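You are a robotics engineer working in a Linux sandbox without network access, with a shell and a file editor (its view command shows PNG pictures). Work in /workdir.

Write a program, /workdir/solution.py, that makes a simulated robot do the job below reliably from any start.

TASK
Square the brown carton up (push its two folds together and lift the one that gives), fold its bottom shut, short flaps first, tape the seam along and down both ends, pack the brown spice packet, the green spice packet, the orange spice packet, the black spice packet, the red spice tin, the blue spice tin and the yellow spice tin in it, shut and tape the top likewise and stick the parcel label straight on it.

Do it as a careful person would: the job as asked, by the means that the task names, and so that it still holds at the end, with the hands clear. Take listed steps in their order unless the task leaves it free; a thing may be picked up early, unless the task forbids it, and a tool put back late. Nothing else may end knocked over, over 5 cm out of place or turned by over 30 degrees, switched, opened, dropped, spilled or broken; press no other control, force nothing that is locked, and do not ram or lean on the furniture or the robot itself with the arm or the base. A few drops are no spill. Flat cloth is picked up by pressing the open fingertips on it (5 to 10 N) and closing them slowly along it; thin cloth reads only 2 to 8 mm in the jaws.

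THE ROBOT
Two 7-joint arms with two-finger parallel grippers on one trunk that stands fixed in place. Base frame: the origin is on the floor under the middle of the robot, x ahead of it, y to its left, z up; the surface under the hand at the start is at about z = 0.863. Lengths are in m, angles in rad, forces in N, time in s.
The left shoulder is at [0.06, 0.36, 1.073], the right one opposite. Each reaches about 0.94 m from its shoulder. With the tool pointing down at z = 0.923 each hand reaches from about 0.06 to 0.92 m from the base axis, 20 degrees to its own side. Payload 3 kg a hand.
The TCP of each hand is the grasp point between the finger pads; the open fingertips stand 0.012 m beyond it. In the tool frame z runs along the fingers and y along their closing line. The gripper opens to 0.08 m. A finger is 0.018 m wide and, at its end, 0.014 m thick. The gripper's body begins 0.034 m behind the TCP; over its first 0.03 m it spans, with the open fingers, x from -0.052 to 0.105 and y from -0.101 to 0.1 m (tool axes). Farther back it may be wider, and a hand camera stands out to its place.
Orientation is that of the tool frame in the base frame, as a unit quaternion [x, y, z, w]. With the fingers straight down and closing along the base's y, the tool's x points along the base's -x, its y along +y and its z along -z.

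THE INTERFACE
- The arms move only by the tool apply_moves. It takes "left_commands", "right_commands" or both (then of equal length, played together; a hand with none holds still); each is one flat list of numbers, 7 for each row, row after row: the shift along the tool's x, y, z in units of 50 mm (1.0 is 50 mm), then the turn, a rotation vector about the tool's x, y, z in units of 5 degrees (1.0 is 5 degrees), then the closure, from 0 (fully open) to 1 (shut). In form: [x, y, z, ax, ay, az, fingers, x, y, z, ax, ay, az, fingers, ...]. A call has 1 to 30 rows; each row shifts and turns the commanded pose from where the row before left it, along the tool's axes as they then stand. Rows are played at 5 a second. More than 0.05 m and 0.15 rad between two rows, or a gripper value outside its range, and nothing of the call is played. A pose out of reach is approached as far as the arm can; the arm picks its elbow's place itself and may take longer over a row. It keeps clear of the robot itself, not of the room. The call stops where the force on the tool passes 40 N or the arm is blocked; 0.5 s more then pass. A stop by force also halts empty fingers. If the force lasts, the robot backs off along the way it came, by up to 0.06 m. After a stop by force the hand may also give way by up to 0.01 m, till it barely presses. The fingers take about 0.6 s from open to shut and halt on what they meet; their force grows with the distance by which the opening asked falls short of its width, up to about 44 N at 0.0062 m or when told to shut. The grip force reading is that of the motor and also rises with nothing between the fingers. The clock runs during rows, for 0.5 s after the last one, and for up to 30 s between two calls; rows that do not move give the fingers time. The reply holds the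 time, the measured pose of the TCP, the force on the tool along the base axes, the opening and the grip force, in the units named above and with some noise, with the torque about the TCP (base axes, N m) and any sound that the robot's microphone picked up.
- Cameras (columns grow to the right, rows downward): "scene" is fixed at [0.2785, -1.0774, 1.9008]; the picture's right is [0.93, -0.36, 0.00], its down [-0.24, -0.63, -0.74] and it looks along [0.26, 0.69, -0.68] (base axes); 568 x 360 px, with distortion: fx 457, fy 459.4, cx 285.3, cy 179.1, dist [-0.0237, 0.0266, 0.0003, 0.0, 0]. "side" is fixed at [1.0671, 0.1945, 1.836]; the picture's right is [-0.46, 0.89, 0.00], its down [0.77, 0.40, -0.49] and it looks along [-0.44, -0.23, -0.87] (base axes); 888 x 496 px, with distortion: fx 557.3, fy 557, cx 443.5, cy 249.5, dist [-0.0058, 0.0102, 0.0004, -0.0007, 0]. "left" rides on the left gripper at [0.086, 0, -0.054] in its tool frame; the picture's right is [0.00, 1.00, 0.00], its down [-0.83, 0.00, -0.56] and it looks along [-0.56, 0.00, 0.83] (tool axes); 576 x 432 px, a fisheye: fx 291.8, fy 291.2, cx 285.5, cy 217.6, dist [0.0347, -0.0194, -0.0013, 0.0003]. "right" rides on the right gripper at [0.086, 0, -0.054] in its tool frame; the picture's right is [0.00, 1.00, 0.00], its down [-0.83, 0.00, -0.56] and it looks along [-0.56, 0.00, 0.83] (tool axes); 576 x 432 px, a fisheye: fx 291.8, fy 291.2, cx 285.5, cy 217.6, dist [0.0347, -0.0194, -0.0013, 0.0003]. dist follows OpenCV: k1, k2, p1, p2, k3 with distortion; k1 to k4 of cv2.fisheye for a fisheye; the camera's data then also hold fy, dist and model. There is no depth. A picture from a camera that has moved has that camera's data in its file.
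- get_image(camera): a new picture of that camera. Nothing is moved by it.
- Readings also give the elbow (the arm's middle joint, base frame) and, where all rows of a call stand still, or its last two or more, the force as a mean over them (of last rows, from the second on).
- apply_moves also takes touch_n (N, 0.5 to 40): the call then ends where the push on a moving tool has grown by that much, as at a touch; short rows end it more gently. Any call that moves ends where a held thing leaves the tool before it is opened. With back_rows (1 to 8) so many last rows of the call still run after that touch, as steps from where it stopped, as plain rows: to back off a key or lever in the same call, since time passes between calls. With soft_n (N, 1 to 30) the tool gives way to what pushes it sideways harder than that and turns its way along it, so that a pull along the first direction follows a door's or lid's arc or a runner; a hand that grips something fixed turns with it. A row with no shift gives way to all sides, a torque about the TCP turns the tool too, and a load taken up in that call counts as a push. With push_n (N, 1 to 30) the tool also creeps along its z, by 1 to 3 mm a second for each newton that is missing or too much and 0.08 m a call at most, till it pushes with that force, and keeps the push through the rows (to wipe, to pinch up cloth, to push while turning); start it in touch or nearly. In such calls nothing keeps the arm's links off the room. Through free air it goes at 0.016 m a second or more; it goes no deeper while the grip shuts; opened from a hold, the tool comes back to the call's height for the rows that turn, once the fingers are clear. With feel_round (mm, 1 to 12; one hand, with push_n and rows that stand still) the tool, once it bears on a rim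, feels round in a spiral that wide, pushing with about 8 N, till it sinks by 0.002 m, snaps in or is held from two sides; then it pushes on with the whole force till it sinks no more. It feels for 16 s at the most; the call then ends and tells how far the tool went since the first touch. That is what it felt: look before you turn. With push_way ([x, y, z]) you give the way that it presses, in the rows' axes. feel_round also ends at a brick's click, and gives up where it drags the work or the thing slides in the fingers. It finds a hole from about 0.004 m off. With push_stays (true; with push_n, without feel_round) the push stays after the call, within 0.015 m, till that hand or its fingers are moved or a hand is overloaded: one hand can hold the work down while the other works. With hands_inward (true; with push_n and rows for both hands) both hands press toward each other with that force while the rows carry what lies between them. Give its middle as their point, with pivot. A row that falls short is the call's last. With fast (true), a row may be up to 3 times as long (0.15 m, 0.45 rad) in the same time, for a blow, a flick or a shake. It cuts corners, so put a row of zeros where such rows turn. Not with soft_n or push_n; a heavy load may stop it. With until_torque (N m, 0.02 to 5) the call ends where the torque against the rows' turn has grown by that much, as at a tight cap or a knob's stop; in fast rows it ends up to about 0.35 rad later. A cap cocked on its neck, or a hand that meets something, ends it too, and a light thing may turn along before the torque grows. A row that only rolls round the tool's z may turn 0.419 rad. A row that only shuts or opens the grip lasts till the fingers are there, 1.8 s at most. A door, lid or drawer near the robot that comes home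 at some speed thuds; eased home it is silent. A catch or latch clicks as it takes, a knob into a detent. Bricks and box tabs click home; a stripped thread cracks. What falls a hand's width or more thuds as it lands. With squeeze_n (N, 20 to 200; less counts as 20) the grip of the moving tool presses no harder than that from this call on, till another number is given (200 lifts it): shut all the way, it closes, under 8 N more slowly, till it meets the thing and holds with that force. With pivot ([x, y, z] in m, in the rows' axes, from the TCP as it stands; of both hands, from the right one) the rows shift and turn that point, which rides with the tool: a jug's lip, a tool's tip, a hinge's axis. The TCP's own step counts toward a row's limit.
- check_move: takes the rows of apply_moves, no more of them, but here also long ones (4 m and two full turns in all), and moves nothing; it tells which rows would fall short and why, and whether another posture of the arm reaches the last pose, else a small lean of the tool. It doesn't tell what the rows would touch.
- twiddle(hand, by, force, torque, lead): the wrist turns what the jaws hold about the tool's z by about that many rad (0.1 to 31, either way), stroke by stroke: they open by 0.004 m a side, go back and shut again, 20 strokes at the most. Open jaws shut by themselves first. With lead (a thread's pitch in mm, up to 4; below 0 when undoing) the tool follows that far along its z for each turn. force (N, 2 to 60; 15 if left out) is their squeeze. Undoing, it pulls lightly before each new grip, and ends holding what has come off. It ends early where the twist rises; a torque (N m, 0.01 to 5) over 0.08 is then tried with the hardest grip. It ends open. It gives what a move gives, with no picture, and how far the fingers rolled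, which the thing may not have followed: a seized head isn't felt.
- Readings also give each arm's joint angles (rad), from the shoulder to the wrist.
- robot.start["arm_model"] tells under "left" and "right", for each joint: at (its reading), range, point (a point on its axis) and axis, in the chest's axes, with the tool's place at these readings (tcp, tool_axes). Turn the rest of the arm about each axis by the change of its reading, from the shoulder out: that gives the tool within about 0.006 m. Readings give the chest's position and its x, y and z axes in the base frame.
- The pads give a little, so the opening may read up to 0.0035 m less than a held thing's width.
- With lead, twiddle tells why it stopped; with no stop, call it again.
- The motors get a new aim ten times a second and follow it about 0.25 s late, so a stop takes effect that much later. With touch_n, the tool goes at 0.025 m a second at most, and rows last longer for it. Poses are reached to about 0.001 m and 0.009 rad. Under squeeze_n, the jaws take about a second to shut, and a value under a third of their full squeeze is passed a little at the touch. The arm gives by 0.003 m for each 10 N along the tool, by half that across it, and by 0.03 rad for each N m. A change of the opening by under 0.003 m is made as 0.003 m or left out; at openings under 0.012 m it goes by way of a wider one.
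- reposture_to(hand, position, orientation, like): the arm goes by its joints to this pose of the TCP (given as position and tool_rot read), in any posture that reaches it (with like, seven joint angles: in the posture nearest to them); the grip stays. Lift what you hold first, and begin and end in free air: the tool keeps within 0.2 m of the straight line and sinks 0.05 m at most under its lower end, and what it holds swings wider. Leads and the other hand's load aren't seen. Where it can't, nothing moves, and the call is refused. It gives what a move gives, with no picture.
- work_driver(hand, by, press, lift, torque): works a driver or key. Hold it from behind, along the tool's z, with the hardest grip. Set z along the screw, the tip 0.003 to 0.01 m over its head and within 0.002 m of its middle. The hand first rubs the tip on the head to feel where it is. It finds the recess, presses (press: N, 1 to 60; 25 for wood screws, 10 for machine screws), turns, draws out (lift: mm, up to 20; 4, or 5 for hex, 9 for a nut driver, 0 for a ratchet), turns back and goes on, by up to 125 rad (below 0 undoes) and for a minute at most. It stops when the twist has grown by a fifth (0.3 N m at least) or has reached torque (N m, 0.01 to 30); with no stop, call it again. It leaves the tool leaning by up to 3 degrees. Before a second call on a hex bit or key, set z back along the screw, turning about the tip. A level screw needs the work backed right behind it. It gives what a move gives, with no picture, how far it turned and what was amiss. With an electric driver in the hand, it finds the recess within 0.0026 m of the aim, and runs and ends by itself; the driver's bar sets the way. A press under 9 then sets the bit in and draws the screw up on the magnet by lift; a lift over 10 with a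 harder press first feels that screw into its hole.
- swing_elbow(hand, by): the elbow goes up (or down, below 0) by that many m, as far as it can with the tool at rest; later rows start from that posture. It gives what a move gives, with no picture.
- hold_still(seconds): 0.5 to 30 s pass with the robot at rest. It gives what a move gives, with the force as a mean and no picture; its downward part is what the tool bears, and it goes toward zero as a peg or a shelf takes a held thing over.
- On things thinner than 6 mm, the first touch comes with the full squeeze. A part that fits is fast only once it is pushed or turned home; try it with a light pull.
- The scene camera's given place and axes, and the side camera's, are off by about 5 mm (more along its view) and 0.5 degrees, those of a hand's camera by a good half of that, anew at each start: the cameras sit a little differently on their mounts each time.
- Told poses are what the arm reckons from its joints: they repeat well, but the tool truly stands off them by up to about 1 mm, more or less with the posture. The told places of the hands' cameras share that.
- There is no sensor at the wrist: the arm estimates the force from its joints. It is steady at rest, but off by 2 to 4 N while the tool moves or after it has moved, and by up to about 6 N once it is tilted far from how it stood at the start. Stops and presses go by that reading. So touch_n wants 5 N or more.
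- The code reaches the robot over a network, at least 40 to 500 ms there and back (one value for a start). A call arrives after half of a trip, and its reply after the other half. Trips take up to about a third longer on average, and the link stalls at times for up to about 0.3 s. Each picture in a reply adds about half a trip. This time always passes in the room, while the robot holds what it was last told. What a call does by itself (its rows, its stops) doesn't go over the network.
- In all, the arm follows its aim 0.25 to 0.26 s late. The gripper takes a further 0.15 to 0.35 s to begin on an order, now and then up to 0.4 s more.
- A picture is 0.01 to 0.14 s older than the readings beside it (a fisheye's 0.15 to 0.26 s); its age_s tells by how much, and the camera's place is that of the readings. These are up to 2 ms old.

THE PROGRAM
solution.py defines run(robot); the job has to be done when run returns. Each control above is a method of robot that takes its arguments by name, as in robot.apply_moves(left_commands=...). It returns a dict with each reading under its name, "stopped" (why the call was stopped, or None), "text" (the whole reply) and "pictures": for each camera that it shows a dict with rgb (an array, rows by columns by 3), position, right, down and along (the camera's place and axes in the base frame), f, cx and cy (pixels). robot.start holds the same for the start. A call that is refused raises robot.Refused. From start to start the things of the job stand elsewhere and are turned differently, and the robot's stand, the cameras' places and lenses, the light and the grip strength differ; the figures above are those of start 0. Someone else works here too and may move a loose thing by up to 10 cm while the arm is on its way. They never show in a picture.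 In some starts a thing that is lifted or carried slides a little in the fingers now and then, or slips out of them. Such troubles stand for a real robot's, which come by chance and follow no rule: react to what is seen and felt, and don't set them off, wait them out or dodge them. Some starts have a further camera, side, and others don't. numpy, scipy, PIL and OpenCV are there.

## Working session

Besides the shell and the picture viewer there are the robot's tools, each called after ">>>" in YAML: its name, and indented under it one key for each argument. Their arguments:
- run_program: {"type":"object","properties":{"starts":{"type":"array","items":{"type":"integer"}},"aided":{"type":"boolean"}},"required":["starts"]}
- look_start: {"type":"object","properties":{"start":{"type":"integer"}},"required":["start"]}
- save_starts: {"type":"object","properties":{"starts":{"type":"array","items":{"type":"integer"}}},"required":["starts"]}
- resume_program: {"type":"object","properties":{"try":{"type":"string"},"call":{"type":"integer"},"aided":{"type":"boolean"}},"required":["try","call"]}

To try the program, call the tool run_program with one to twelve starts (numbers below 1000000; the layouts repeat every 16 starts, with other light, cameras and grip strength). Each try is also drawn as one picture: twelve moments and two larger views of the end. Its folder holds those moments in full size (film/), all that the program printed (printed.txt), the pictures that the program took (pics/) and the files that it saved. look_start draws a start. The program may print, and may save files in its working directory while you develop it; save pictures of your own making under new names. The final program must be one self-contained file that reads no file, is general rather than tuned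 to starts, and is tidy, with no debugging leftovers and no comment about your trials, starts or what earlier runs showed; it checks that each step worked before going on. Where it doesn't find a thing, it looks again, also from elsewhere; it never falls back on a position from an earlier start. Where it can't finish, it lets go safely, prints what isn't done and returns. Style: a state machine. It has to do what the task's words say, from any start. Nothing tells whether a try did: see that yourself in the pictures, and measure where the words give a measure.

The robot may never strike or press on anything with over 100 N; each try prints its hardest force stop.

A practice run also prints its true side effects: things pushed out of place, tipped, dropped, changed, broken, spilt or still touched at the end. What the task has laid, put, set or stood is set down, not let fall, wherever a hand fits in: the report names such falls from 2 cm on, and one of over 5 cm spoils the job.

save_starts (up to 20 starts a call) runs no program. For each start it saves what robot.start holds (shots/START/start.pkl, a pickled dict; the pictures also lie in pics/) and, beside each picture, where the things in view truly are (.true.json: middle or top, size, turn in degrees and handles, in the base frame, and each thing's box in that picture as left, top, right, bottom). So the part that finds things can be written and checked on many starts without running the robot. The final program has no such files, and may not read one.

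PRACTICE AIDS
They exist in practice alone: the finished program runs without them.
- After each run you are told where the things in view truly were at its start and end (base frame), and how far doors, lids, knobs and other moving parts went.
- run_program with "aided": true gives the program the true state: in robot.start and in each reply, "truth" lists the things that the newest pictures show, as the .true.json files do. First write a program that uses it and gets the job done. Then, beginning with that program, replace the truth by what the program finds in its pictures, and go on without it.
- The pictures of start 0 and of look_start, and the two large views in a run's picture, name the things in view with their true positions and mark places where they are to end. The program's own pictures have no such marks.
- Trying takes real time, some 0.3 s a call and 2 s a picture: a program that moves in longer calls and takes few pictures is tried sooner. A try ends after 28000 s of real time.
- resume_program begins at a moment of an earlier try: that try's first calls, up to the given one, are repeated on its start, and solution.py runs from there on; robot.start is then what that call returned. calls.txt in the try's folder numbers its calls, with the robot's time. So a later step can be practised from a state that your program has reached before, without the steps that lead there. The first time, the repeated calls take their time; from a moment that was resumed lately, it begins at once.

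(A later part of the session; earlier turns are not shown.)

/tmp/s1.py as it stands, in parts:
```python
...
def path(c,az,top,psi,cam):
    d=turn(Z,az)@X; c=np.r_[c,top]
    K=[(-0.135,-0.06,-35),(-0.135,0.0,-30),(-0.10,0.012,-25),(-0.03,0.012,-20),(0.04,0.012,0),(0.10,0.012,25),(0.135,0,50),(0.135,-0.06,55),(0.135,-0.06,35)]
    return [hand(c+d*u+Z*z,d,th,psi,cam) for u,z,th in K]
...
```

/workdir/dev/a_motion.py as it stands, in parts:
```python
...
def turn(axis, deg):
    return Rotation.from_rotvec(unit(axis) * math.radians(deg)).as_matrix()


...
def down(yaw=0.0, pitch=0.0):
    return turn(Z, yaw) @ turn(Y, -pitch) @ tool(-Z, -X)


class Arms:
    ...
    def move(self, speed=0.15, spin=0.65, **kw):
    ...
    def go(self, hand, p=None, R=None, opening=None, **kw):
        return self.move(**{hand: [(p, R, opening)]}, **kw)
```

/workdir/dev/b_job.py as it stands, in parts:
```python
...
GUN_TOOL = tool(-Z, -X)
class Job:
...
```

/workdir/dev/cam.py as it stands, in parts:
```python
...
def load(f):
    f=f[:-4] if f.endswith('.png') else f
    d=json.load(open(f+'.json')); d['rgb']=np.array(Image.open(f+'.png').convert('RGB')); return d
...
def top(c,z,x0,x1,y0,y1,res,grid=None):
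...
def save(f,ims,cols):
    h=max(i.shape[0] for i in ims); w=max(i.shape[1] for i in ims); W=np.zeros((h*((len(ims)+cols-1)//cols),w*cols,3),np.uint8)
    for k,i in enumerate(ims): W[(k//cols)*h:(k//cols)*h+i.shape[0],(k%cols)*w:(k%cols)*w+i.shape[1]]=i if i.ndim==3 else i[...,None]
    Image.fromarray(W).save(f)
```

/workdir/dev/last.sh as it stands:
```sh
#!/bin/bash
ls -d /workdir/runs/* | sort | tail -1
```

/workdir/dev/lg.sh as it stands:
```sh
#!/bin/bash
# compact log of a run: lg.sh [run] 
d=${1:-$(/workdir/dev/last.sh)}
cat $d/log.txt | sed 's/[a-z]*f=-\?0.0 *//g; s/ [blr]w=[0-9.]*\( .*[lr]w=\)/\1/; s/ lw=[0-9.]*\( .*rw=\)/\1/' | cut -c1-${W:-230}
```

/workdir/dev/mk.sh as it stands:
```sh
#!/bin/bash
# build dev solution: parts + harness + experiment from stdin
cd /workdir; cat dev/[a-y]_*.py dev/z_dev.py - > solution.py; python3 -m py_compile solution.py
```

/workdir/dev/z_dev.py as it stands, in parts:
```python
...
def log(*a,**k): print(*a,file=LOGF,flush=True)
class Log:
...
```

```bash
cd /workdir; cat dev/cam.py dev/kin.py dev/mont.py
```

```text
import json, numpy as np, cv2
from PIL import Image
def load(f):
    f=f[:-4] if f.endswith('.png') else f
    d=json.load(open(f+'.json')); d['rgb']=np.array(Image.open(f+'.png').convert('RGB')); return d
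def project(c,P):
    P=np.asarray(P,float); d=P-np.array(c['position'])
    x,y,z=d@np.array(c['right']),d@np.array(c['down']),d@np.array(c['along'])
    k=c['dist']
    if c['model']=='fisheye':
        r=np.hypot(x,y); th=np.arctan2(r,z); t2=th*th
        s=th*(1+t2*(k[0]+t2*(k[1]+t2*(k[2]+t2*k[3]))))/np.maximum(r,1e-9); u,v=x*s,y*s; ok=th<1.12
    else:
        ok=z>0.02; z=np.maximum(z,0.02); a,b=x/z,y/z; r2=a*a+b*b; ok&=r2<1.5
        s=1+r2*(k[0]+r2*(k[1]+r2*k[4])); u=a*s+2*k[2]*a*b+k[3]*(r2+2*a*a); v=b*s+k[2]*(r2+2*b*b)+2*k[3]*a*b
    return np.stack([np.where(ok,u*c['f']+c['cx'],-99),np.where(ok,v*c['fy']+c['cy'],-99)],-1)
def ray(c,uv):
    p=np.array(uv,float).reshape(-1,1,2); K=np.array([[c['f'],0,c['cx']],[0,c['fy'],c['cy']],[0,0,1]])
    q=(cv2.fisheye.undistortPoints(p,K,np.array(c['dist'],float)) if c['model']=='fisheye' else cv2.undistortPoints(p,K,np.array(c['dist'],float))).reshape(-1,2)
    d=q[:,:1]*np.array(c['right'])+q[:,1:]*np.array(c['down'])+np.array(c['along']); return d/np.linalg.norm(d,axis=1,keepdims=True)
def plane(c,o,a,b,na,nb,res):
    "image with rows along a, columns along b, from origin o"
    i,j=np.mgrid[0:na,0:nb]; P=np.array(o)+i[...,None]*res*np.array(a)+j[...,None]*res*np.array(b)
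    m=project(c,P).astype(np.float32); return cv2.remap(c['rgb'],m[...,0],m[...,1],cv2.INTER_CUBIC)
def top(c,z,x0,x1,y0,y1,res,grid=None):
    im=plane(c,[x1,y1,z],[-1,0,0],[0,-1,0],int(round((x1-x0)/res)),int(round((y1-y0)/res)),res).copy()
    if grid:
        o=im.copy()
        for x in np.arange(np.ceil(x0/grid),x1/grid)*grid:
            r=int(round((x1-x)/res)); cv2.line(o,(0,r),(im.shape[1],r),(0,255,255),1); cv2.putText(im,'%.2f'%x,(0,r-2),0,0.35,(255,0,0)); cv2.putText(o,'%.2f'%x,(0,r-2),0,0.35,(255,0,0))
        for y in np.arange(np.ceil(y0/grid),y1/grid)*grid:
            r=int(round((y1-y)/res)); cv2.line(o,(r,0),(r,im.shape[0]),(0,255,255),1); cv2.putText(im,'%.2f'%y,(r+1,10),0,0.35,(255,0,0)); cv2.putText(o,'%.2f'%y,(r+1,10),0,0.35,(255,0,0))
        im=cv2.addWeighted(im,0.7,o,0.3,0)
    return im
def save(f,ims,cols):
    h=max(i.shape[0] for i in ims); w=max(i.shape[1] for i in ims); W=np.zeros((h*((len(ims)+cols-1)//cols),w*cols,3),np.uint8)
    for k,i in enumerate(ims): W[(k//cols)*h:(k//cols)*h+i.shape[0],(k%cols)*w:(k%cols)*w+i.shape[1]]=i if i.ndim==3 else i[...,None]
    Image.fromarray(W).save(f)
import pickle,numpy as np,math
from scipy.spatial.transform import Rotation as Ro
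_s=pickle.load(open('/workdir/shots/12/start.pkl','rb'))
CH=np.array(_s['chest position'])
def rot(a,t):
    x,y,z=a; c,s=math.cos(t),math.sin(t); C=1-c
    return np.array([[c+x*x*C,x*y*C-z*s,x*z*C+y*s],[y*x*C+z*s,c+y*y*C,y*z*C-x*s],[z*x*C-y*s,z*y*C+x*s,c+z*z*C]])
class Arm:
    def __init__(s,h):
        m=_s['arm_model'][h]; s.at=np.array(m['at']); s.ax=np.array(m['axis']); s.ax/=np.linalg.norm(s.ax,axis=1)[:,None]
        s.pt=np.array(m['point'])+CH; s.tcp=np.array(m['tcp'])+CH; s.R=Ro.from_matrix(np.array(m['tool_axes']).T).as_matrix(); s.rg=np.array(m['range']); s.h=h
    def fk(s,q):
        R=np.eye(3); t=np.zeros(3); P=[];A=[]
        for i in range(7):
            P.append(R@s.pt[i]+t); A.append(R@s.ax[i])
            Q=rot(s.ax[i],q[i]-s.at[i]); t=t+R@(s.pt[i]-Q@s.pt[i]); R=R@Q
        return R@s.tcp+t,R@s.R,np.array(P),np.array(A)
    def ik(s,p,R,q,it=60,pull=0.0):
        q=np.array(q,float); mid=s.rg.mean(1); half=(s.rg[:,1]-s.rg[:,0])/2
        for k in range(it):
            c,C,P,A=s.fk(q); e=np.r_[p-c,0.3*Ro.from_matrix(R@C.T).as_rotvec()]
            if np.linalg.norm(e)<2e-4 and (pull==0 or k>10): return q,True
            J=np.r_[np.cross(A,c-P).T,0.3*A.T]; Ji=J.T@np.linalg.inv(J@J.T+1e-4*np.eye(6))
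            d=Ji@e
            if pull and k<10:
                u=(q-mid)/half; d+=(np.eye(7)-Ji@J)@(-pull*u**7)
            m=np.abs(d).max(); q=np.clip(q+d*min(1,0.4/max(m,1e-9)),s.rg[:,0],s.rg[:,1])
        return q,np.linalg.norm(e)<1e-3
    def margin(s,q): return np.minimum(q-s.rg[:,0],s.rg[:,1]-q).min()
    def sols(s,p,R,n=40,seed=0):
        g=np.random.default_rng(seed); o=[]
        for _ in range(n):
            q,ok=s.ik(p,R,g.uniform(s.rg[:,0],s.rg[:,1]),pull=0.3)
            if ok: o.append(q)
        return sorted(o,key=lambda q:-s.margin(q))
    def show(s,q):
        c,C,P,A=s.fk(q); return 'q=%s m=%.2f elb=%s wr=%s'%(np.round(q,2).tolist(),s.margin(q),np.round(P[3],2).tolist(),np.round(P[4],2).tolist())
ARM={h:Arm(h) for h in('left','right')}
def follow(h,poses,q,pull=0.2):
    a=ARM[h]; o=[]
    for p,R in poses:
        q,ok=a.ik(np.array(p,float),R,q,pull=pull); o.append((q,ok))
    return o
def balls(h,q):
    "spheres (centre, radius) covering the arm"
    c,C,P,A=ARM[h].fk(q); o=[]
    def seg(p,q,r,n): o.extend((p+(q-p)*t,r) for t in np.linspace(0,1,n))
    seg(P[1]-[0,0,0.25],P[1],0.07,3); seg(P[1],P[2],0.065,5); seg(P[2],P[3],0.065,2)
    f=P[4]-A[4]*np.dot(P[4]-P[3],A[4]); seg(P[3],f,0.062,2); seg(f,P[4],0.058,7)
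    w=c-0.207*C[:,2]; seg(P[4],w,0.058,2); seg(w-0.04*C[:,2],c-0.12*C[:,2],0.047,4)
    seg(c+C@[0,-0.075,-0.068],c+C@[0,0.075,-0.068],0.033,5); o.append((c+C@[0.09,0,-0.066],0.026)); o.append((c+C@[-0.04,0,-0.063],0.024)); o.append((c+C@[0,0,-0.01],0.02))
    return np.array([x[0] for x in o]),np.array([x[1] for x in o])
def gap(a,b): return (np.linalg.norm(a[0][:,None]-b[0][None],axis=2)-a[1][:,None]-b[1][None]).min()
import sys,glob
from PIL import Image, ImageDraw
# usage: mont.py out cols scale files... ; suffix :r rotates
out,cols,sc=sys.argv[1],int(sys.argv[2]),float(sys.argv[3])
ims=[]
for f in sys.argv[4:]:
    r=f.endswith(':r'); f=f[:-2] if r else f
    im=Image.open(f).convert('RGB')
    if r: im=im.rotate(180)
    im=im.resize((int(im.width*sc),int(im.height*sc)),Image.LANCZOS)
    ImageDraw.Draw(im).text((4,4),f.split('/')[-1],fill=(255,255,0)); ims.append(im)
w=max(i.width for i in ims);h=max(i.height for i in ims)
W=Image.new('RGB',(w*cols,h*((len(ims)+cols-1)//cols)))
for k,im in enumerate(ims): W.paste(im,((k%cols)*w,(k//cols)*h))
W.save(out)
```

```bash
cd /workdir; dev/mk.sh <<'E'
def run(robot):
    robot=Log(robot); J=Job(robot); A=J.arms
    A.go('right',[0.47,-0.33,1.10],down(0))
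    r=robot.get_image(camera='right')
    for t in robot.now: log(t)
    A.go('right',[0.58,-0.33,1.10],down(0))
    r=robot.get_image(camera='right')
    for t in robot.now: log(t)
    r=robot.get_image(camera='scene')
    for t in robot.now: log(t)
E
```

```text
(no output)
```

>>> resume_program:
  try: "runs/018_start12"
  call: 99
  aided: true

```text
start 12: the program ran to its end; ended at 195 s after 5 calls; force stops 0; side effects: parcel back bottom is still touched; parcel front bottom is still touched; picture: runs/019_start12/film.png
truly, at the start (base frame, m): brown carton middle [0.602, 0.064, 0.865], turned -101.0 degrees; spice packet middle [0.744, 0.444, 0.882], turned 120.0 degrees; brown carton inside top [0.558, 0.072, 0.951], turned -101.0 degrees; spice packet middle [0.47, 0.273, 0.882], turned -100.0 degrees; spice packet middle [0.468, 0.425, 0.882], turned 10.0 degrees; spice packet middle [0.712, 0.275, 0.882], turned -146.0 degrees; spice tin middle [0.392, 0.135, 0.882], turned -170.0 degrees; spice tin middle [0.362, 0.234, 0.882], turned -122.0 degrees; spice tin middle [0.604, 0.298, 0.882], turned -111.0 degrees; parcel label middle [0.671, -0.505, 0.938], turned -93.0 degrees; brown carton back top flap middle [0.663, -0.12, 0.875], turned to 0.0 degrees (shut 90.0, open 0.0); brown carton back wall middle [0.571, -0.103, 0.875], turned to 178.0 degrees (shut 90.0, open 0.0); brown carton right top flap middle [0.653, -0.154, 0.868], turned to -0.0 degrees (shut 90.0, open 0.0); brown carton front top flap middle [0.694, 0.047, 0.865], turned to 0.0 degrees (shut 90.0, open 0.0); brown carton back bottom flap middle [0.479, -0.086, 0.875], turned to 0.0 degrees (shut 90.0, open 0.0); brown carton left top flap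 middle [0.697, 0.082, 0.872], turned to 0.0 degrees (shut 90.0, open 0.0)
truly, at the end (base frame, m): brown carton middle [0.468, -0.057, 0.999], turned -20.0 degrees; spice packet middle [0.744, 0.444, 0.882], turned 120.0 degrees; brown carton inside top [0.497, 0.025, 1.044], turned -20.0 degrees; spice packet middle [0.47, 0.273, 0.882], turned -100.0 degrees; spice packet middle [0.468, 0.425, 0.882], turned 10.0 degrees; spice packet middle [0.712, 0.275, 0.882], turned -146.0 degrees; spice tin middle [0.381, 0.14, 0.882], turned -167.0 degrees; spice tin middle [0.362, 0.234, 0.882], turned -122.0 degrees; spice tin middle [0.604, 0.298, 0.882], turned -111.0 degrees; parcel label middle [0.671, -0.505, 0.938], turned -93.0 degrees; brown carton left bottom flap middle [0.426, 0.049, 1.043], turned to 94.2 degrees (shut 90.0, open 0.0); brown carton front bottom flap middle [0.482, -0.016, 1.05], turned to 90.4 degrees (shut 90.0, open 0.0); brown carton back bottom flap middle [0.518, 0.064, 1.05], turned to 90.3 degrees (shut 90.0, open 0.0); brown carton left wall middle [0.386, 0.066, 0.999], turned to 87.7 degrees (shut 90.0, open 0.0); brown carton back wall middle [0.533, 0.104, 0.999], turned to 92.3 degrees (shut 90.0, open 0.0); brown carton right bottom flap middle [0.575, -0.001, 1.045], turned to 91.2 degrees (shut 90.0, open 0.0)
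truly, parts that move: brown carton back top flap turns from 90 (shut) to 0 (open) degrees: 0 at the start, 0 to 1.2 on the way, 1.2 at the end; brown carton back wall turns from 90 (shut) to 0 (open) degrees: 178 at the start, 90.8 to 178 on the way, 92.3 at the end; brown carton right top flap turns from 90 (shut) to 0 (open) degrees: -0 at the start, -0 to -0 on the way, -0 at the end; brown carton front top flap turns from 90 (shut) to 0 (open) degrees: 0 at the start, 0 to 0 on the way, 0 at the end; brown carton back bottom flap turns from 90 (shut) to 0 (open) degrees: 0 at the start, 0 to 90.4 on the way, 90.3 at the end; brown carton left top flap turns from 90 (shut) to 0 (open) degrees: 0 at the start, 0 to 0.9 on the way, 0.9 at the end; brown carton right bottom flap turns from 90 (shut) to 0 (open) degrees: -0.5 at the start, -0.5 to 153 on the way, 91.2 at the end; brown carton left bottom flap turns from 90 (shut) to 0 (open) degrees: 1 at the start, 0.3 to 157.8 on the way, 94.2 at the end
```

```bash
cd /workdir; W=600 dev/lg.sh; ls runs/019_start12/pics | tail -4; python3 dev/mont.py v/a.png 2 1.3 $(ls runs/019_start12/pics/*right.png | tail -2 | sed 's/$/:r/') $(ls runs/019_start12/pics/*scene.png | tail -1)
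```

```text
#1  t194 R(0.4697,-0.3299,1.0998) F(-1.7,2.5,-1.1) o0.0801 C(0.468,-0.057,0.999) y-20 t90 bbf=90.3 fbf=90.4 lbf=94.2 lw=87.7 rbf=91.2  
#2 img right C(0.468,-0.057,0.999) y-20 t90 bbf=90.3 fbf=90.4 lbf=94.2 ltf=0.9 lw=87.7 rbf=91.2
{'name': 'brown carton', 'centre': [0.468, -0.057, 0.999], 'size': [0.24, 0.101, 0.004], 'yaw': -20.0, 'tilt': 90, 'foot_top_z': [0.949, 1.05]}
{'name': 'spice packet', 'centre': [0.744, 0.444, 0.882], 'size': [0.07, 0.044, 0.038], 'yaw': 120.0, 'tilt': 0, 'foot_top_z': [0.863, 0.901]}
{'name': 'spice packet', 'centre': [0.47, 0.273, 0.882], 'size': [0.07, 0.044, 0.038], 'yaw': -100.0, 'tilt': 0, 'foot_top_z': [0.863, 0.901]}
{'name': 'spice packet', 'centre': [0.468, 0.425, 0.882], 'size': [0.07, 0.044, 0.038], 'yaw': 10.0, 'tilt': 0, 'foot_top_z': [0.863, 0.901]}
{'name': 'spice packet', 'centre': [0.712, 0.275, 0.882], 'size': [0.07, 0.044, 0.038], 'yaw': -146.0, 'tilt': 0, 'foot_top_z': [0.863, 0.901]}
{'name': 'spice tin', 'centre': [0.381, 0.14, 0.882], 'size': [0.048, 0.048, 0.039], 'yaw': -167.0, 'tilt': 0, 'foot_top_z': [0.863, 0.902]}
{'name': 'spice tin', 'centre': [0.362, 0.234, 0.882], 'size': [0.048, 0.048, 0.039], 'yaw': -122.0, 'tilt': 0, 'foot_top_z': [0.863, 0.902]}
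{'name': 'spice tin', 'centre': [0.604, 0.298, 0.882], 'size': [0.048, 0.048, 0.039], 'yaw': -111.0, 'tilt': 0, 'foot_top_z': [0.863, 0.902]}
{'name': 'parcel label', 'centre': [0.671, -0.505, 0.938], 'size': [0.076, 0.114, 0.0], 'yaw': -93.0, 'tilt': 0, 'foot_top_z': [0.937, 0.939]}
{'name': 'brown carton left bottom flap', 'centre': [0.426, 0.049, 1.043], 'handles': [[0.468, 0.062, 1.041]], 'moves': 'turns', 'axis': [0.38, 0.93, 0.0], 'pivot': [0.386, 0.066, 1.046], 'now': 94.2, 'shut_open': [90.0, 0.0]}
{'name': 'brown carton front bottom flap', 'centre': [0.482, -0.016, 1.05], 'handles': [[0.458, 0.03, 1.05]], 'moves': 'turns', 'axis': [-0.94, 0.34, 0.0], 'pivot': [0.468, -0.057, 1.05], 'now': 90.4, 'shut_open': [90.0, 0.0]}
{'name': 'brown carton back bottom flap', 'centre': [0.518, 0.064, 1.05], 'handles': [[0.543, 0.018, 1.05]], 'moves': 'turns', 'axis': [0.94, -0.34, 0.0], 'pivot': [0.533, 0.104, 1.05], 'now': 90.3, 'shut_open': [90.0, 0.0]}
{'name': 'brown carton left wall', 'centre': [0.386, 0.066, 0.999], 'moves': 'turns', 'axis': [0.0, 0.0, 1.0], 'pivot': [0.419, 0.144, 0.999], 'now': 87.7, 'shut_open': [90.0, 0.0]}
{'name': 'brown carton back wall', 'centre': [0.533, 0.104, 0.999], 'moves': 'turns', 'axis': [0.0, 0.0, 1.0], 'pivot': [0.645, 0.062, 0.999], 'now': 92.3, 'shut_open': [90.0, 0.0]}
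{'name': 'brown carton right bottom flap', 'centre': [0.575, -0.001, 1.045], 'handles': [[0.532, -0.014, 1.045]], 'moves': 'turns', 'axis': [-0.38, -0.93, 0.0], 'pivot': [0.615, -0.018, 1.046], 'now': 91.2, 'shut_open': [90.0, 0.0]}
{'name': 'brown carton left top flap', 'centre': [0.386, 0.065, 0.91], 'handles': [[0.387, 0.065, 0.875]], 'moves': 'turns', 'axis': [-0.38, -0.93, 0.0], 'pivot': [0.386, 0.066, 0.953], 'now': 0.9, 'shut_open': [90.0, 0.0]}
#3  t195 R(0.5803,-0.3299,1.0998) F(-2.0,0.6,-1.4) o0.0801 C(0.468,-0.057,0.999) y-20 t90 bbf=90.3 fbf=90.4 lbf=94.2 ltf=0.9 lw=87.7 rbf=91.2  
#4 img right C(0.468,-0.057,0.999) y-20 t90 bbf=90.3 fbf=90.4 lbf=94.2 ltf=0.9 lw=87.7 rbf=91.2
{'name': 'brown carton', 'centre': [0.468, -0.057, 0.999], 'size': [0.24, 0.101, 0.004], 'yaw': -20.0, 'tilt': 90, 'foot_top_z': [0.949, 1.05]}
{'name': 'spice packet', 'centre': [0.744, 0.444, 0.882], 'size': [0.07, 0.044, 0.038], 'yaw': 120.0, 'tilt': 0, 'foot_top_z': [0.863, 0.901]}
{'name': 'spice packet', 'centre': [0.47, 0.273, 0.882], 'size': [0.07, 0.044, 0.038], 'yaw': -100.0, 'tilt': 0, 'foot_top_z': [0.863, 0.901]}
{'name': 'spice packet', 'centre': [0.468, 0.425, 0.882], 'size': [0.07, 0.044, 0.038], 'yaw': 10.0, 'tilt': 0, 'foot_top_z': [0.863, 0.901]}
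{'name': 'spice packet', 'centre': [0.712, 0.275, 0.882], 'size': [0.07, 0.044, 0.038], 'yaw': -146.0, 'tilt': 0, 'foot_top_z': [0.863, 0.901]}
{'name': 'spice tin', 'centre': [0.381, 0.14, 0.882], 'size': [0.048, 0.048, 0.039], 'yaw': -167.0, 'tilt': 0, 'foot_top_z': [0.863, 0.902]}
{'name': 'spice tin', 'centre': [0.362, 0.234, 0.882], 'size': [0.048, 0.048, 0.039], 'yaw': -122.0, 'tilt': 0, 'foot_top_z': [0.863, 0.902]}
{'name': 'spice tin', 'centre': [0.604, 0.298, 0.882], 'size': [0.048, 0.048, 0.039], 'yaw': -111.0, 'tilt': 0, 'foot_top_z': [0.863, 0.902]}
{'name': 'parcel label', 'centre': [0.671, -0.505, 0.938], 'size': [0.076, 0.114, 0.0], 'yaw': -93.0, 'tilt': 0, 'foot_top_z': [0.937, 0.939]}
{'name': 'brown carton left bottom flap', 'centre': [0.426, 0.049, 1.043], 'handles': [[0.468, 0.062, 1.041]], 'moves': 'turns', 'axis': [0.38, 0.93, 0.0], 'pivot': [0.386, 0.066, 1.046], 'now': 94.2, 'shut_open': [90.0, 0.0]}
{'name': 'brown carton front bottom flap', 'centre': [0.482, -0.016, 1.05], 'handles': [[0.458, 0.03, 1.05]], 'moves': 'turns', 'axis': [-0.94, 0.34, 0.0], 'pivot': [0.468, -0.057, 1.05], 'now': 90.4, 'shut_open': [90.0, 0.0]}
{'name': 'brown carton back bottom flap', 'centre': [0.518, 0.064, 1.05], 'handles': [[0.543, 0.018, 1.05]], 'moves': 'turns', 'axis': [0.94, -0.34, 0.0], 'pivot': [0.533, 0.104, 1.05], 'now': 90.3, 'shut_open': [90.0, 0.0]}
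{'name': 'brown carton left wall', 'centre': [0.386, 0.066, 0.999], 'moves': 'turns', 'axis': [0.0, 0.0, 1.0], 'pivot': [0.419, 0.144, 0.999], 'now': 87.7, 'shut_open': [90.0, 0.0]}
{'name': 'brown carton back wall', 'centre': [0.533, 0.104, 0.999], 'moves': 'turns', 'axis': [0.0, 0.0, 1.0], 'pivot': [0.645, 0.062, 0.999], 'now': 92.3, 'shut_open': [90.0, 0.0]}
{'name': 'brown carton right bottom flap', 'centre': [0.575, -0.001, 1.045], 'handles': [[0.532, -0.014, 1.045]], 'moves': 'turns', 'axis': [-0.38, -0.93, 0.0], 'pivot': [0.615, -0.018, 1.046], 'now': 91.2, 'shut_open': [90.0, 0.0]}
{'name': 'brown carton left top flap', 'centre': [0.386, 0.065, 0.91], 'handles': [[0.387, 0.065, 0.875]], 'moves': 'turns', 'axis': [-0.38, -0.93, 0.0], 'pivot': [0.386, 0.066, 0.953], 'now': 0.9, 'shut_open': [90.0, 0.0]}
#5 img scene C(0.468,-0.057,0.999) y-20 t90 bbf=90.3 fbf=90.4 lbf=94.2 lw=87.7 rbf=91.2
{'name': 'brown carton', 'centre': [0.468, -0.057, 0.999], 'size': [0.24, 0.101, 0.004], 'yaw': -20.0, 'tilt': 90, 'foot_top_z': [0.949, 1.05]}
{'name': 'spice packet', 'centre': [0.744, 0.444, 0.882], 'size': [0.07, 0.044, 0.038], 'yaw': 120.0, 'tilt': 0, 'foot_top_z': [0.863, 0.901]}
{'name': 'brown carton inside', 'top': [0.497, 0.025, 1.044], 'size': [0.228, 0.158], 'yaw': -20.0}
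{'name': 'spice packet', 'centre': [0.47, 0.273, 0.882], 'size': [0.07, 0.044, 0.038], 'yaw': -100.0, 'tilt': 0, 'foot_top_z': [0.863, 0.901]}
{'name': 'spice packet', 'centre': [0.468, 0.425, 0.882], 'size': [0.07, 0.044, 0.038], 'yaw': 10.0, 'tilt': 0, 'foot_top_z': [0.863, 0.901]}
{'name': 'spice packet', 'centre': [0.712, 0.275, 0.882], 'size': [0.07, 0.044, 0.038], 'yaw': -146.0, 'tilt': 0, 'foot_top_z': [0.863, 0.901]}
{'name': 'spice tin', 'centre': [0.381, 0.14, 0.882], 'size': [0.048, 0.048, 0.039], 'yaw': -167.0, 'tilt': 0, 'foot_top_z': [0.863, 0.902]}
{'name': 'spice tin', 'centre': [0.362, 0.234, 0.882], 'size': [0.048, 0.048, 0.039], 'yaw': -122.0, 'tilt': 0, 'foot_top_z': [0.863, 0.902]}
{'name': 'spice tin', 'centre': [0.604, 0.298, 0.882], 'size': [0.048, 0.048, 0.039], 'yaw': -111.0, 'tilt': 0, 'foot_top_z': [0.863, 0.902]}
{'name': 'parcel label', 'centre': [0.671, -0.505, 0.938], 'size': [0.076, 0.114, 0.0], 'yaw': -93.0, 'tilt': 0, 'foot_top_z': [0.937, 0.939]}
{'name': 'brown carton left bottom flap', 'centre': [0.426, 0.049, 1.043], 'handles': [[0.468, 0.062, 1.041]], 'moves': 'turns', 'axis': [0.38, 0.93, 0.0], 'pivot': [0.386, 0.066, 1.046], 'now': 94.2, 'shut_open': [90.0, 0.0]}
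{'name': 'brown carton front bottom flap', 'centre': [0.482, -0.016, 1.05], 'handles': [[0.458, 0.03, 1.05]], 'moves': 'turns', 'axis': [-0.94, 0.34, 0.0], 'pivot': [0.468, -0.057, 1.05], 'now': 90.4, 'shut_open': [90.0, 0.0]}
{'name': 'brown carton back bottom flap', 'centre': [0.518, 0.064, 1.05], 'handles': [[0.543, 0.018, 1.05]], 'moves': 'turns', 'axis': [0.94, -0.34, 0.0], 'pivot': [0.533, 0.104, 1.05], 'now': 90.3, 'shut_open': [90.0, 0.0]}
{'name': 'brown carton left wall', 'centre': [0.386, 0.066, 0.999], 'moves': 'turns', 'axis': [0.0, 0.0, 1.0], 'pivot': [0.419, 0.144, 0.999], 'now': 87.7, 'shut_open': [90.0, 0.0]}
{'name': 'brown carton back wall', 'centre': [0.533, 0.104, 0.999], 'moves': 'turns', 'axis': [0.0, 0.0, 1.0], 'pivot': [0.645, 0.062, 0.999], 'now': 92.3, 'shut_open': [90.0, 0.0]}
{'name': 'brown carton right bottom flap', 'centre': [0.575, -0.001, 1.045], 'handles': [[0.532, -0.014, 1.045]], 'moves': 'turns', 'axis': [-0.38, -0.93, 0.0], 'pivot': [0.615, -0.018, 1.046], 'now': 91.2, 'shut_open': [90.0, 0.0]}
135_right.json
135_right.png
136_scene.json
136_scene.png
```

View /workdir/v/a.png

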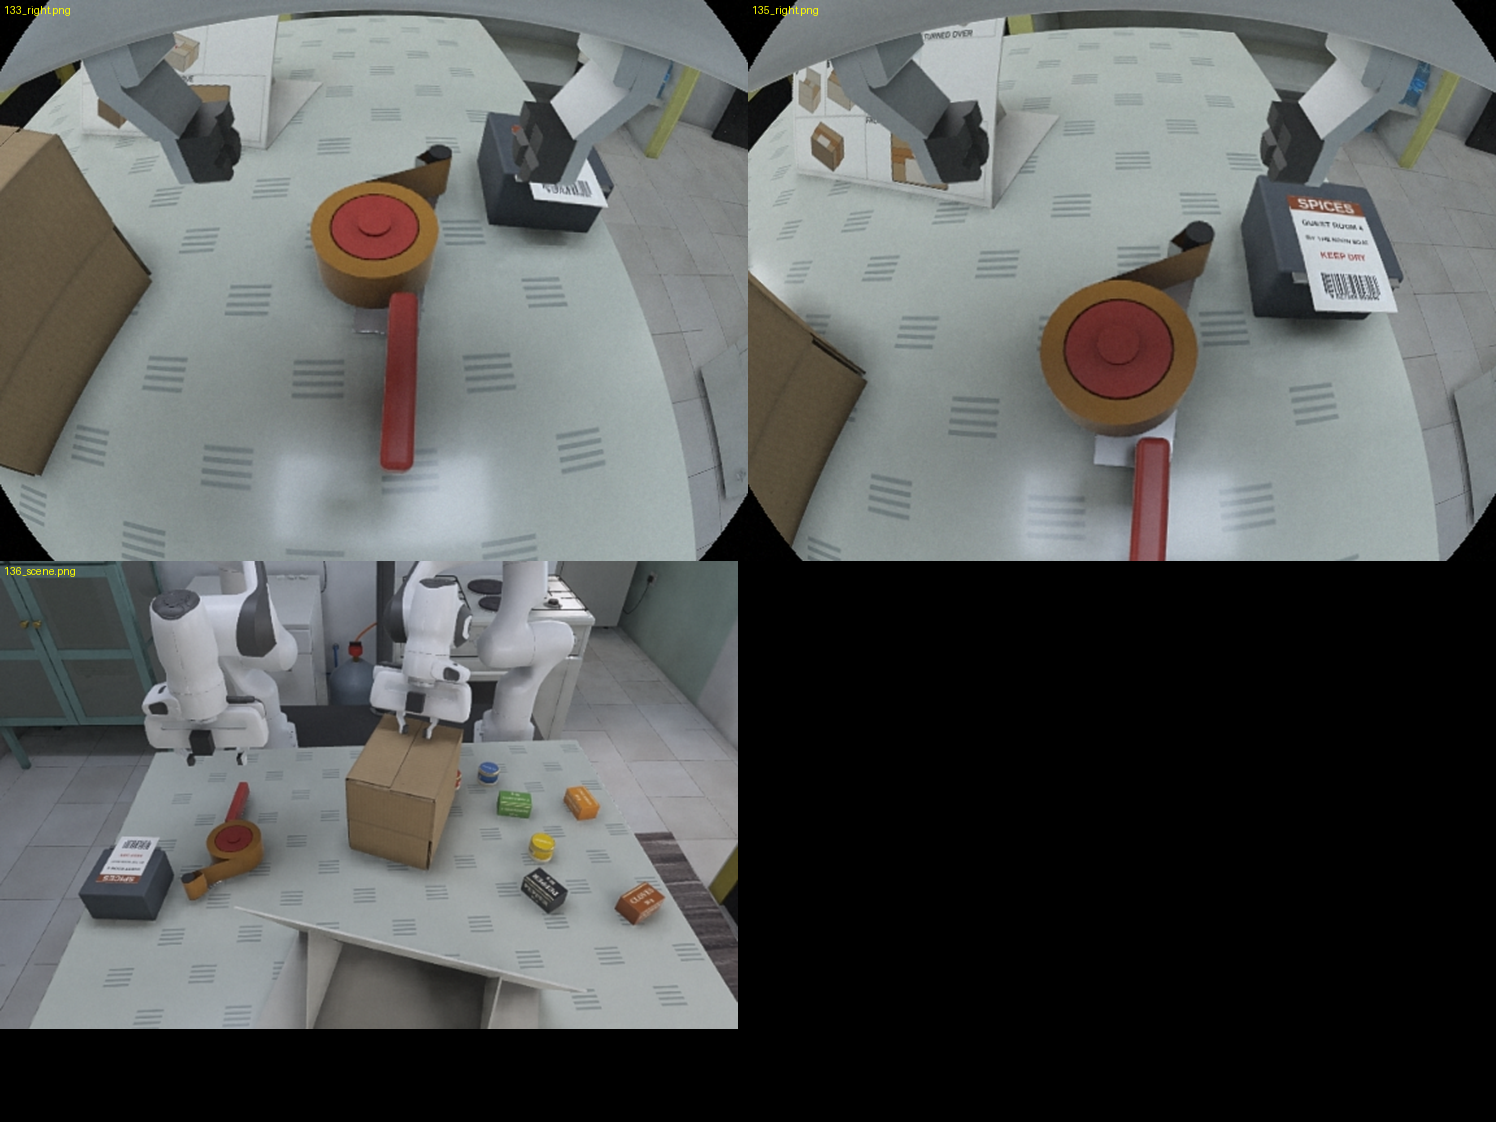

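```bash
cd /workdir; grep -l "tape gun" shots/*/pics/*.true.json shots/*/*.true.json 2>/dev/null | head -30; python3 - <<'E'
import sys; sys.path.insert(0,'dev')
from cam import *
ims=[]
for f in ('133','135'):
    c=load('runs/019_start12/pics/%s_right.png'%f); print(c['position'])
    for z in (0.908,0.917):
        ims.append(top(c,z,0.38,0.78,-0.44,-0.24,0.0005,grid=0.02))
save('v/a.png',ims,4)
E
```

```text
shots/11/pics/000_left.true.json
shots/11/pics/000_right.true.json
shots/11/pics/000_scene.true.json
shots/11/pics/000_side.true.json
shots/13/pics/000_left.true.json
shots/13/pics/000_right.true.json
shots/13/pics/000_scene.true.json
shots/13/pics/000_side.true.json
shots/15/pics/000_left.true.json
shots/15/pics/000_right.true.json
shots/15/pics/000_scene.true.json
shots/15/pics/000_side.true.json
shots/8/pics/000_left.true.json
shots/8/pics/000_right.true.json
shots/8/pics/000_scene.true.json
shots/8/pics/000_side.true.json
[0.3842, -0.33, 1.1547]
[0.495, -0.33, 1.1552]
```

View /workdir/v/a.png

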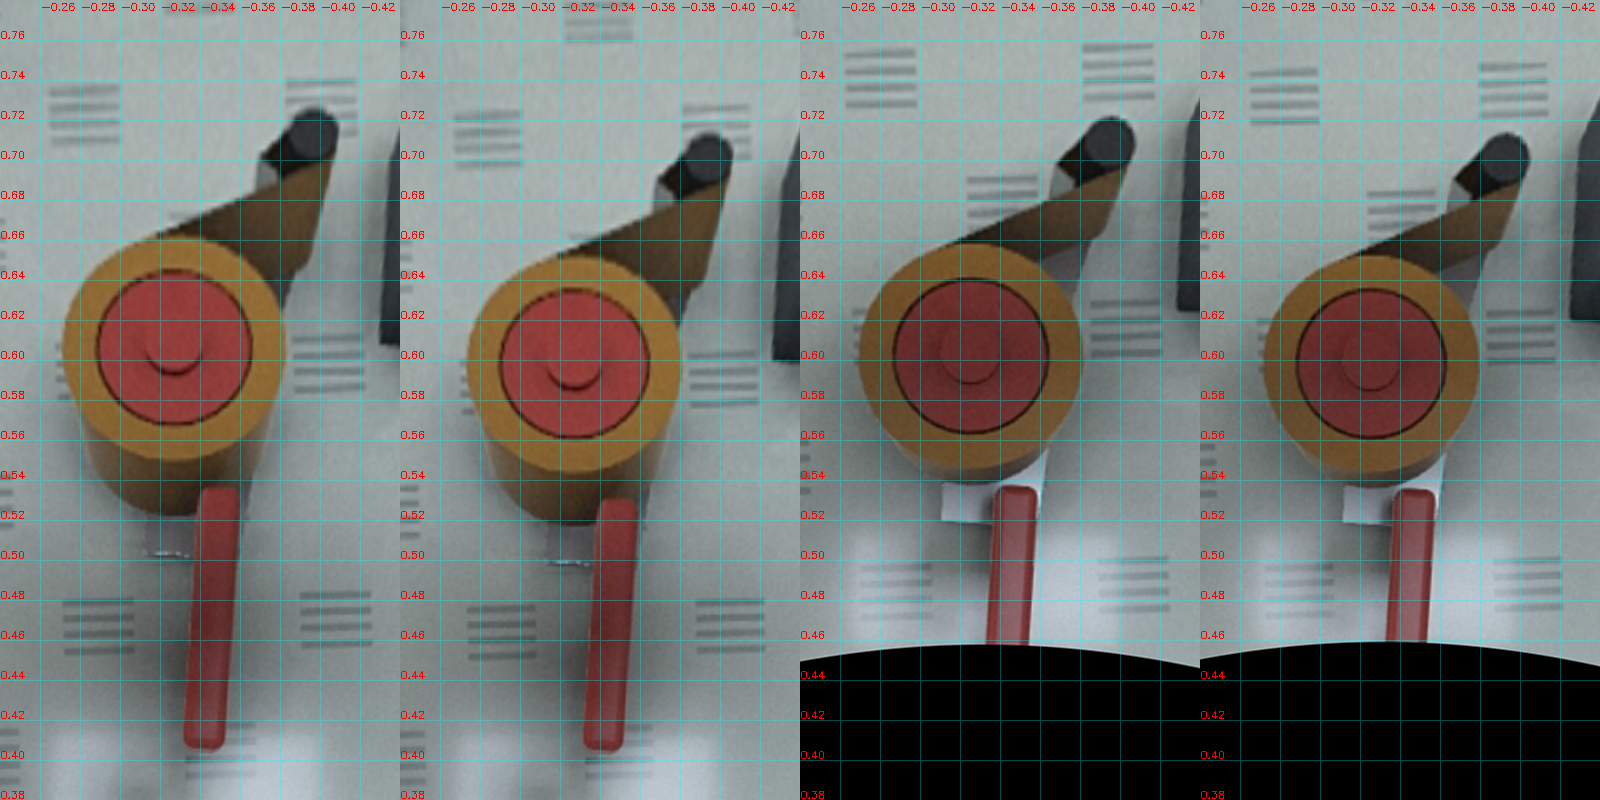

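```bash
cd /workdir
dev/mk.sh <<'E'
def run(robot):
    robot=Log(robot); J=Job(robot); A=J.arms
    G=turn(Z,-3.3); o=np.array([0.465,-0.3454,0.892])
    g=o+G@np.array([0.045,0,-0.002]); R=G@GUN_TOOL
    A.move(right=[(g+[0,0,0.08],R,0.05),(g,R)])
    r=robot.hold_still(seconds=1); log(r['right_torque'])
    robot.get_image(camera='right')
    A.move(right=[(None,None,0.0)]*3)
    r=robot.hold_still(seconds=1); log(r['right_torque'],r['right_grip_force'])
    robot.get_image(camera='right')
    A.move(right=[(g+[0,0,0.03],R)],speed=0.04)
    r=robot.hold_still(seconds=1); log(r['right_torque'],r['right_grip_force'])
    robot.get_image(camera='right')
    A.move(right=[(g+[0,0,0.12],R)],speed=0.08)
    r=robot.hold_still(seconds=3); log(r['right_torque'],r['right_grip_force'])
    robot.get_image(camera='right');robot.get_image(camera='scene')
E
```

```text
(no output)
```

>>> resume_program:
  try: "runs/018_start12"
  call: 99
  aided: true

```text
start 12: the program ran to its end; ended at 208 s after 13 calls; force stops 0; side effects: parcel back bottom is still touched; parcel front bottom is still touched; parcel gun is still touched; picture: runs/020_start12/film.png
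truly, at the start (base frame, m): brown carton middle [0.602, 0.064, 0.865], turned -101.0 degrees; spice packet middle [0.744, 0.444, 0.882], turned 120.0 degrees; brown carton inside top [0.558, 0.072, 0.951], turned -101.0 degrees; spice packet middle [0.47, 0.273, 0.882], turned -100.0 degrees; spice packet middle [0.468, 0.425, 0.882], turned 10.0 degrees; spice packet middle [0.712, 0.275, 0.882], turned -146.0 degrees; spice tin middle [0.392, 0.135, 0.882], turned -170.0 degrees; spice tin middle [0.362, 0.234, 0.882], turned -122.0 degrees; spice tin middle [0.604, 0.298, 0.882], turned -111.0 degrees; parcel label middle [0.671, -0.505, 0.938], turned -93.0 degrees; brown carton back top flap middle [0.663, -0.12, 0.875], turned to 0.0 degrees (shut 90.0, open 0.0); brown carton back wall middle [0.571, -0.103, 0.875], turned to 178.0 degrees (shut 90.0, open 0.0); brown carton right top flap middle [0.653, -0.154, 0.868], turned to -0.0 degrees (shut 90.0, open 0.0); brown carton front top flap middle [0.694, 0.047, 0.865], turned to 0.0 degrees (shut 90.0, open 0.0); brown carton back bottom flap middle [0.479, -0.086, 0.875], turned to 0.0 degrees (shut 90.0, open 0.0); brown carton left top flap middle [0.697, 0.082, 0.872], turned to 0.0 degrees (shut 90.0, open 0.0)
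truly, at the end (base frame, m): brown carton middle [0.468, -0.057, 0.999], turned -20.0 degrees; spice packet middle [0.744, 0.444, 0.882], turned 120.0 degrees; brown carton inside top [0.497, 0.025, 1.044], turned -20.0 degrees; spice packet middle [0.47, 0.273, 0.882], turned -100.0 degrees; spice packet middle [0.468, 0.425, 0.882], turned 10.0 degrees; spice packet middle [0.712, 0.275, 0.882], turned -146.0 degrees; spice tin middle [0.381, 0.14, 0.882], turned -167.0 degrees; spice tin middle [0.362, 0.234, 0.882], turned -122.0 degrees; spice tin middle [0.604, 0.298, 0.882], turned -111.0 degrees; parcel label middle [0.671, -0.505, 0.938], turned -93.0 degrees; brown carton left bottom flap middle [0.426, 0.049, 1.043], turned to 94.2 degrees (shut 90.0, open 0.0); brown carton front bottom flap middle [0.482, -0.016, 1.05], turned to 90.4 degrees (shut 90.0, open 0.0); brown carton back bottom flap middle [0.518, 0.064, 1.05], turned to 90.3 degrees (shut 90.0, open 0.0); red tape gun middle [0.564, -0.334, 1.012], turned -3.0 degrees; brown carton left wall middle [0.386, 0.066, 0.999], turned to 87.7 degrees (shut 90.0, open 0.0); brown carton back wall middle [0.533, 0.104, 0.999], turned to 92.3 degrees (shut 90.0, open 0.0)
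truly, parts that move: brown carton back top flap turns from 90 (shut) to 0 (open) degrees: 0 at the start, 0 to 0 on the way, 0 at the end; brown carton back wall turns from 90 (shut) to 0 (open) degrees: 178 at the start, 92.3 to 178 on the way, 92.3 at the end; brown carton right top flap turns from 90 (shut) to 0 (open) degrees: -0 at the start, -0 to -0 on the way, -0 at the end; brown carton front top flap turns from 90 (shut) to 0 (open) degrees: 0 at the start, 0 to 0 on the way, 0 at the end; brown carton back bottom flap turns from 90 (shut) to 0 (open) degrees: 0 at the start, 0 to 90.3 on the way, 90.3 at the end; brown carton left top flap turns from 90 (shut) to 0 (open) degrees: 0 at the start, 0 to 0 on the way, 0 at the end; brown carton left bottom flap turns from 90 (shut) to 0 (open) degrees: 94.2 at the start, 94.2 to 94.2 on the way, 94.2 at the end; brown carton front bottom flap turns from 90 (shut) to 0 (open) degrees: 90.4 at the start, 90.4 to 90.4 on the way, 90.4 at the end
```

```bash
cd /workdir; W=120 dev/lg.sh; d=$(dev/last.sh); python3 dev/mont.py v/a.png 3 1 $(ls $d/pics/*right.png | tail -6 | sed 's/$/:r/') $(ls $d/pics/*scene.png | tail -1); ls $d/pics | tail -30 | grep png | tr '\n' ' '
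```

```text
#1  t195 R(0.5102,-0.3475,0.8894) F(-0.8,1.7,-0.8) o0.0500 C(0.468,-0.057,0.999) y-20 t90 bbf=90.3 fbf=90.4 lbf=94.2 lw=
#2 hold_still t196 L(0.4434,0.0429,1.0658) F(-2.2,-0.8,12.9) o0.0339 R(0.5101,-0.3474,0.8898) F(-0.9,1.6,-0.8) o0.0500 C
[-0.19, -0.18, 0.03]
#3 img right C(0.468,-0.057,0.999) y-20 t90 bbf=90.3 fbf=90.4 lbf=94.2 lw=87.7
#4  t198 R(0.5095,-0.3479,0.8900) F(-1.8,1.1,-0.2) o0.0220 C(0.468,-0.057,0.999) y-20 t90 bbf=90.3 fbf=90.4 lbf=94.2 lw=
#5 hold_still t200 L(0.4434,0.0429,1.0658) F(-1.7,-1.0,12.6) o0.0339 R(0.5095,-0.3479,0.8900) F(-2.3,1.5,-1.2) o0.0220 C
[-0.25, -0.33, 0.0] 36.1
#6 img right C(0.468,-0.057,0.999) y-20 t90 bbf=90.3 fbf=90.4 lbf=94.2 lw=87.7
#7  t201 R(0.5098,-0.3472,0.9198) F(0.4,0.8,-5.3) o0.0220 C(0.468,-0.057,0.999) y-20 t90 bbf=90.3 fbf=90.4 lbf=94.2 lw=8
#8 hold_still t203 L(0.4435,0.0428,1.0658) F(-3.0,-0.7,13.6) o0.0339 R(0.5099,-0.3472,0.9198) F(0.5,0.7,-4.9) o0.0220 C(
[-0.28, 0.24, 0.01] 36.0
#9 img right C(0.468,-0.057,0.999) y-20 t90 bbf=90.3 fbf=90.4 lbf=94.2 lw=87.7
#10  t205 R(0.5094,-0.3478,1.0102) F(0.5,1.1,-5.5) o0.0220 C(0.468,-0.057,0.999) y-20 t90 bbf=90.3 fbf=90.4 lbf=94.2 lw=
#11 hold_still t208 L(0.4435,0.0428,1.0658) F(-2.9,-0.7,13.4) o0.0339 R(0.5096,-0.3478,1.0100) F(0.1,0.9,-5.4) o0.0220 C
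[-0.29, 0.25, -0.02] 35.9
#12 img right C(0.468,-0.057,0.999) y-20 t90 bbf=90.3 fbf=90.4 lbf=94.2 lw=87.7
#13 img scene C(0.468,-0.057,0.999) y-20 t90 bbf=90.3 fbf=90.4 lbf=94.2 lw=87.7
132_right.png 135_right.png 138_right.png 142_right.png 145_right.png 146_scene.png 
```

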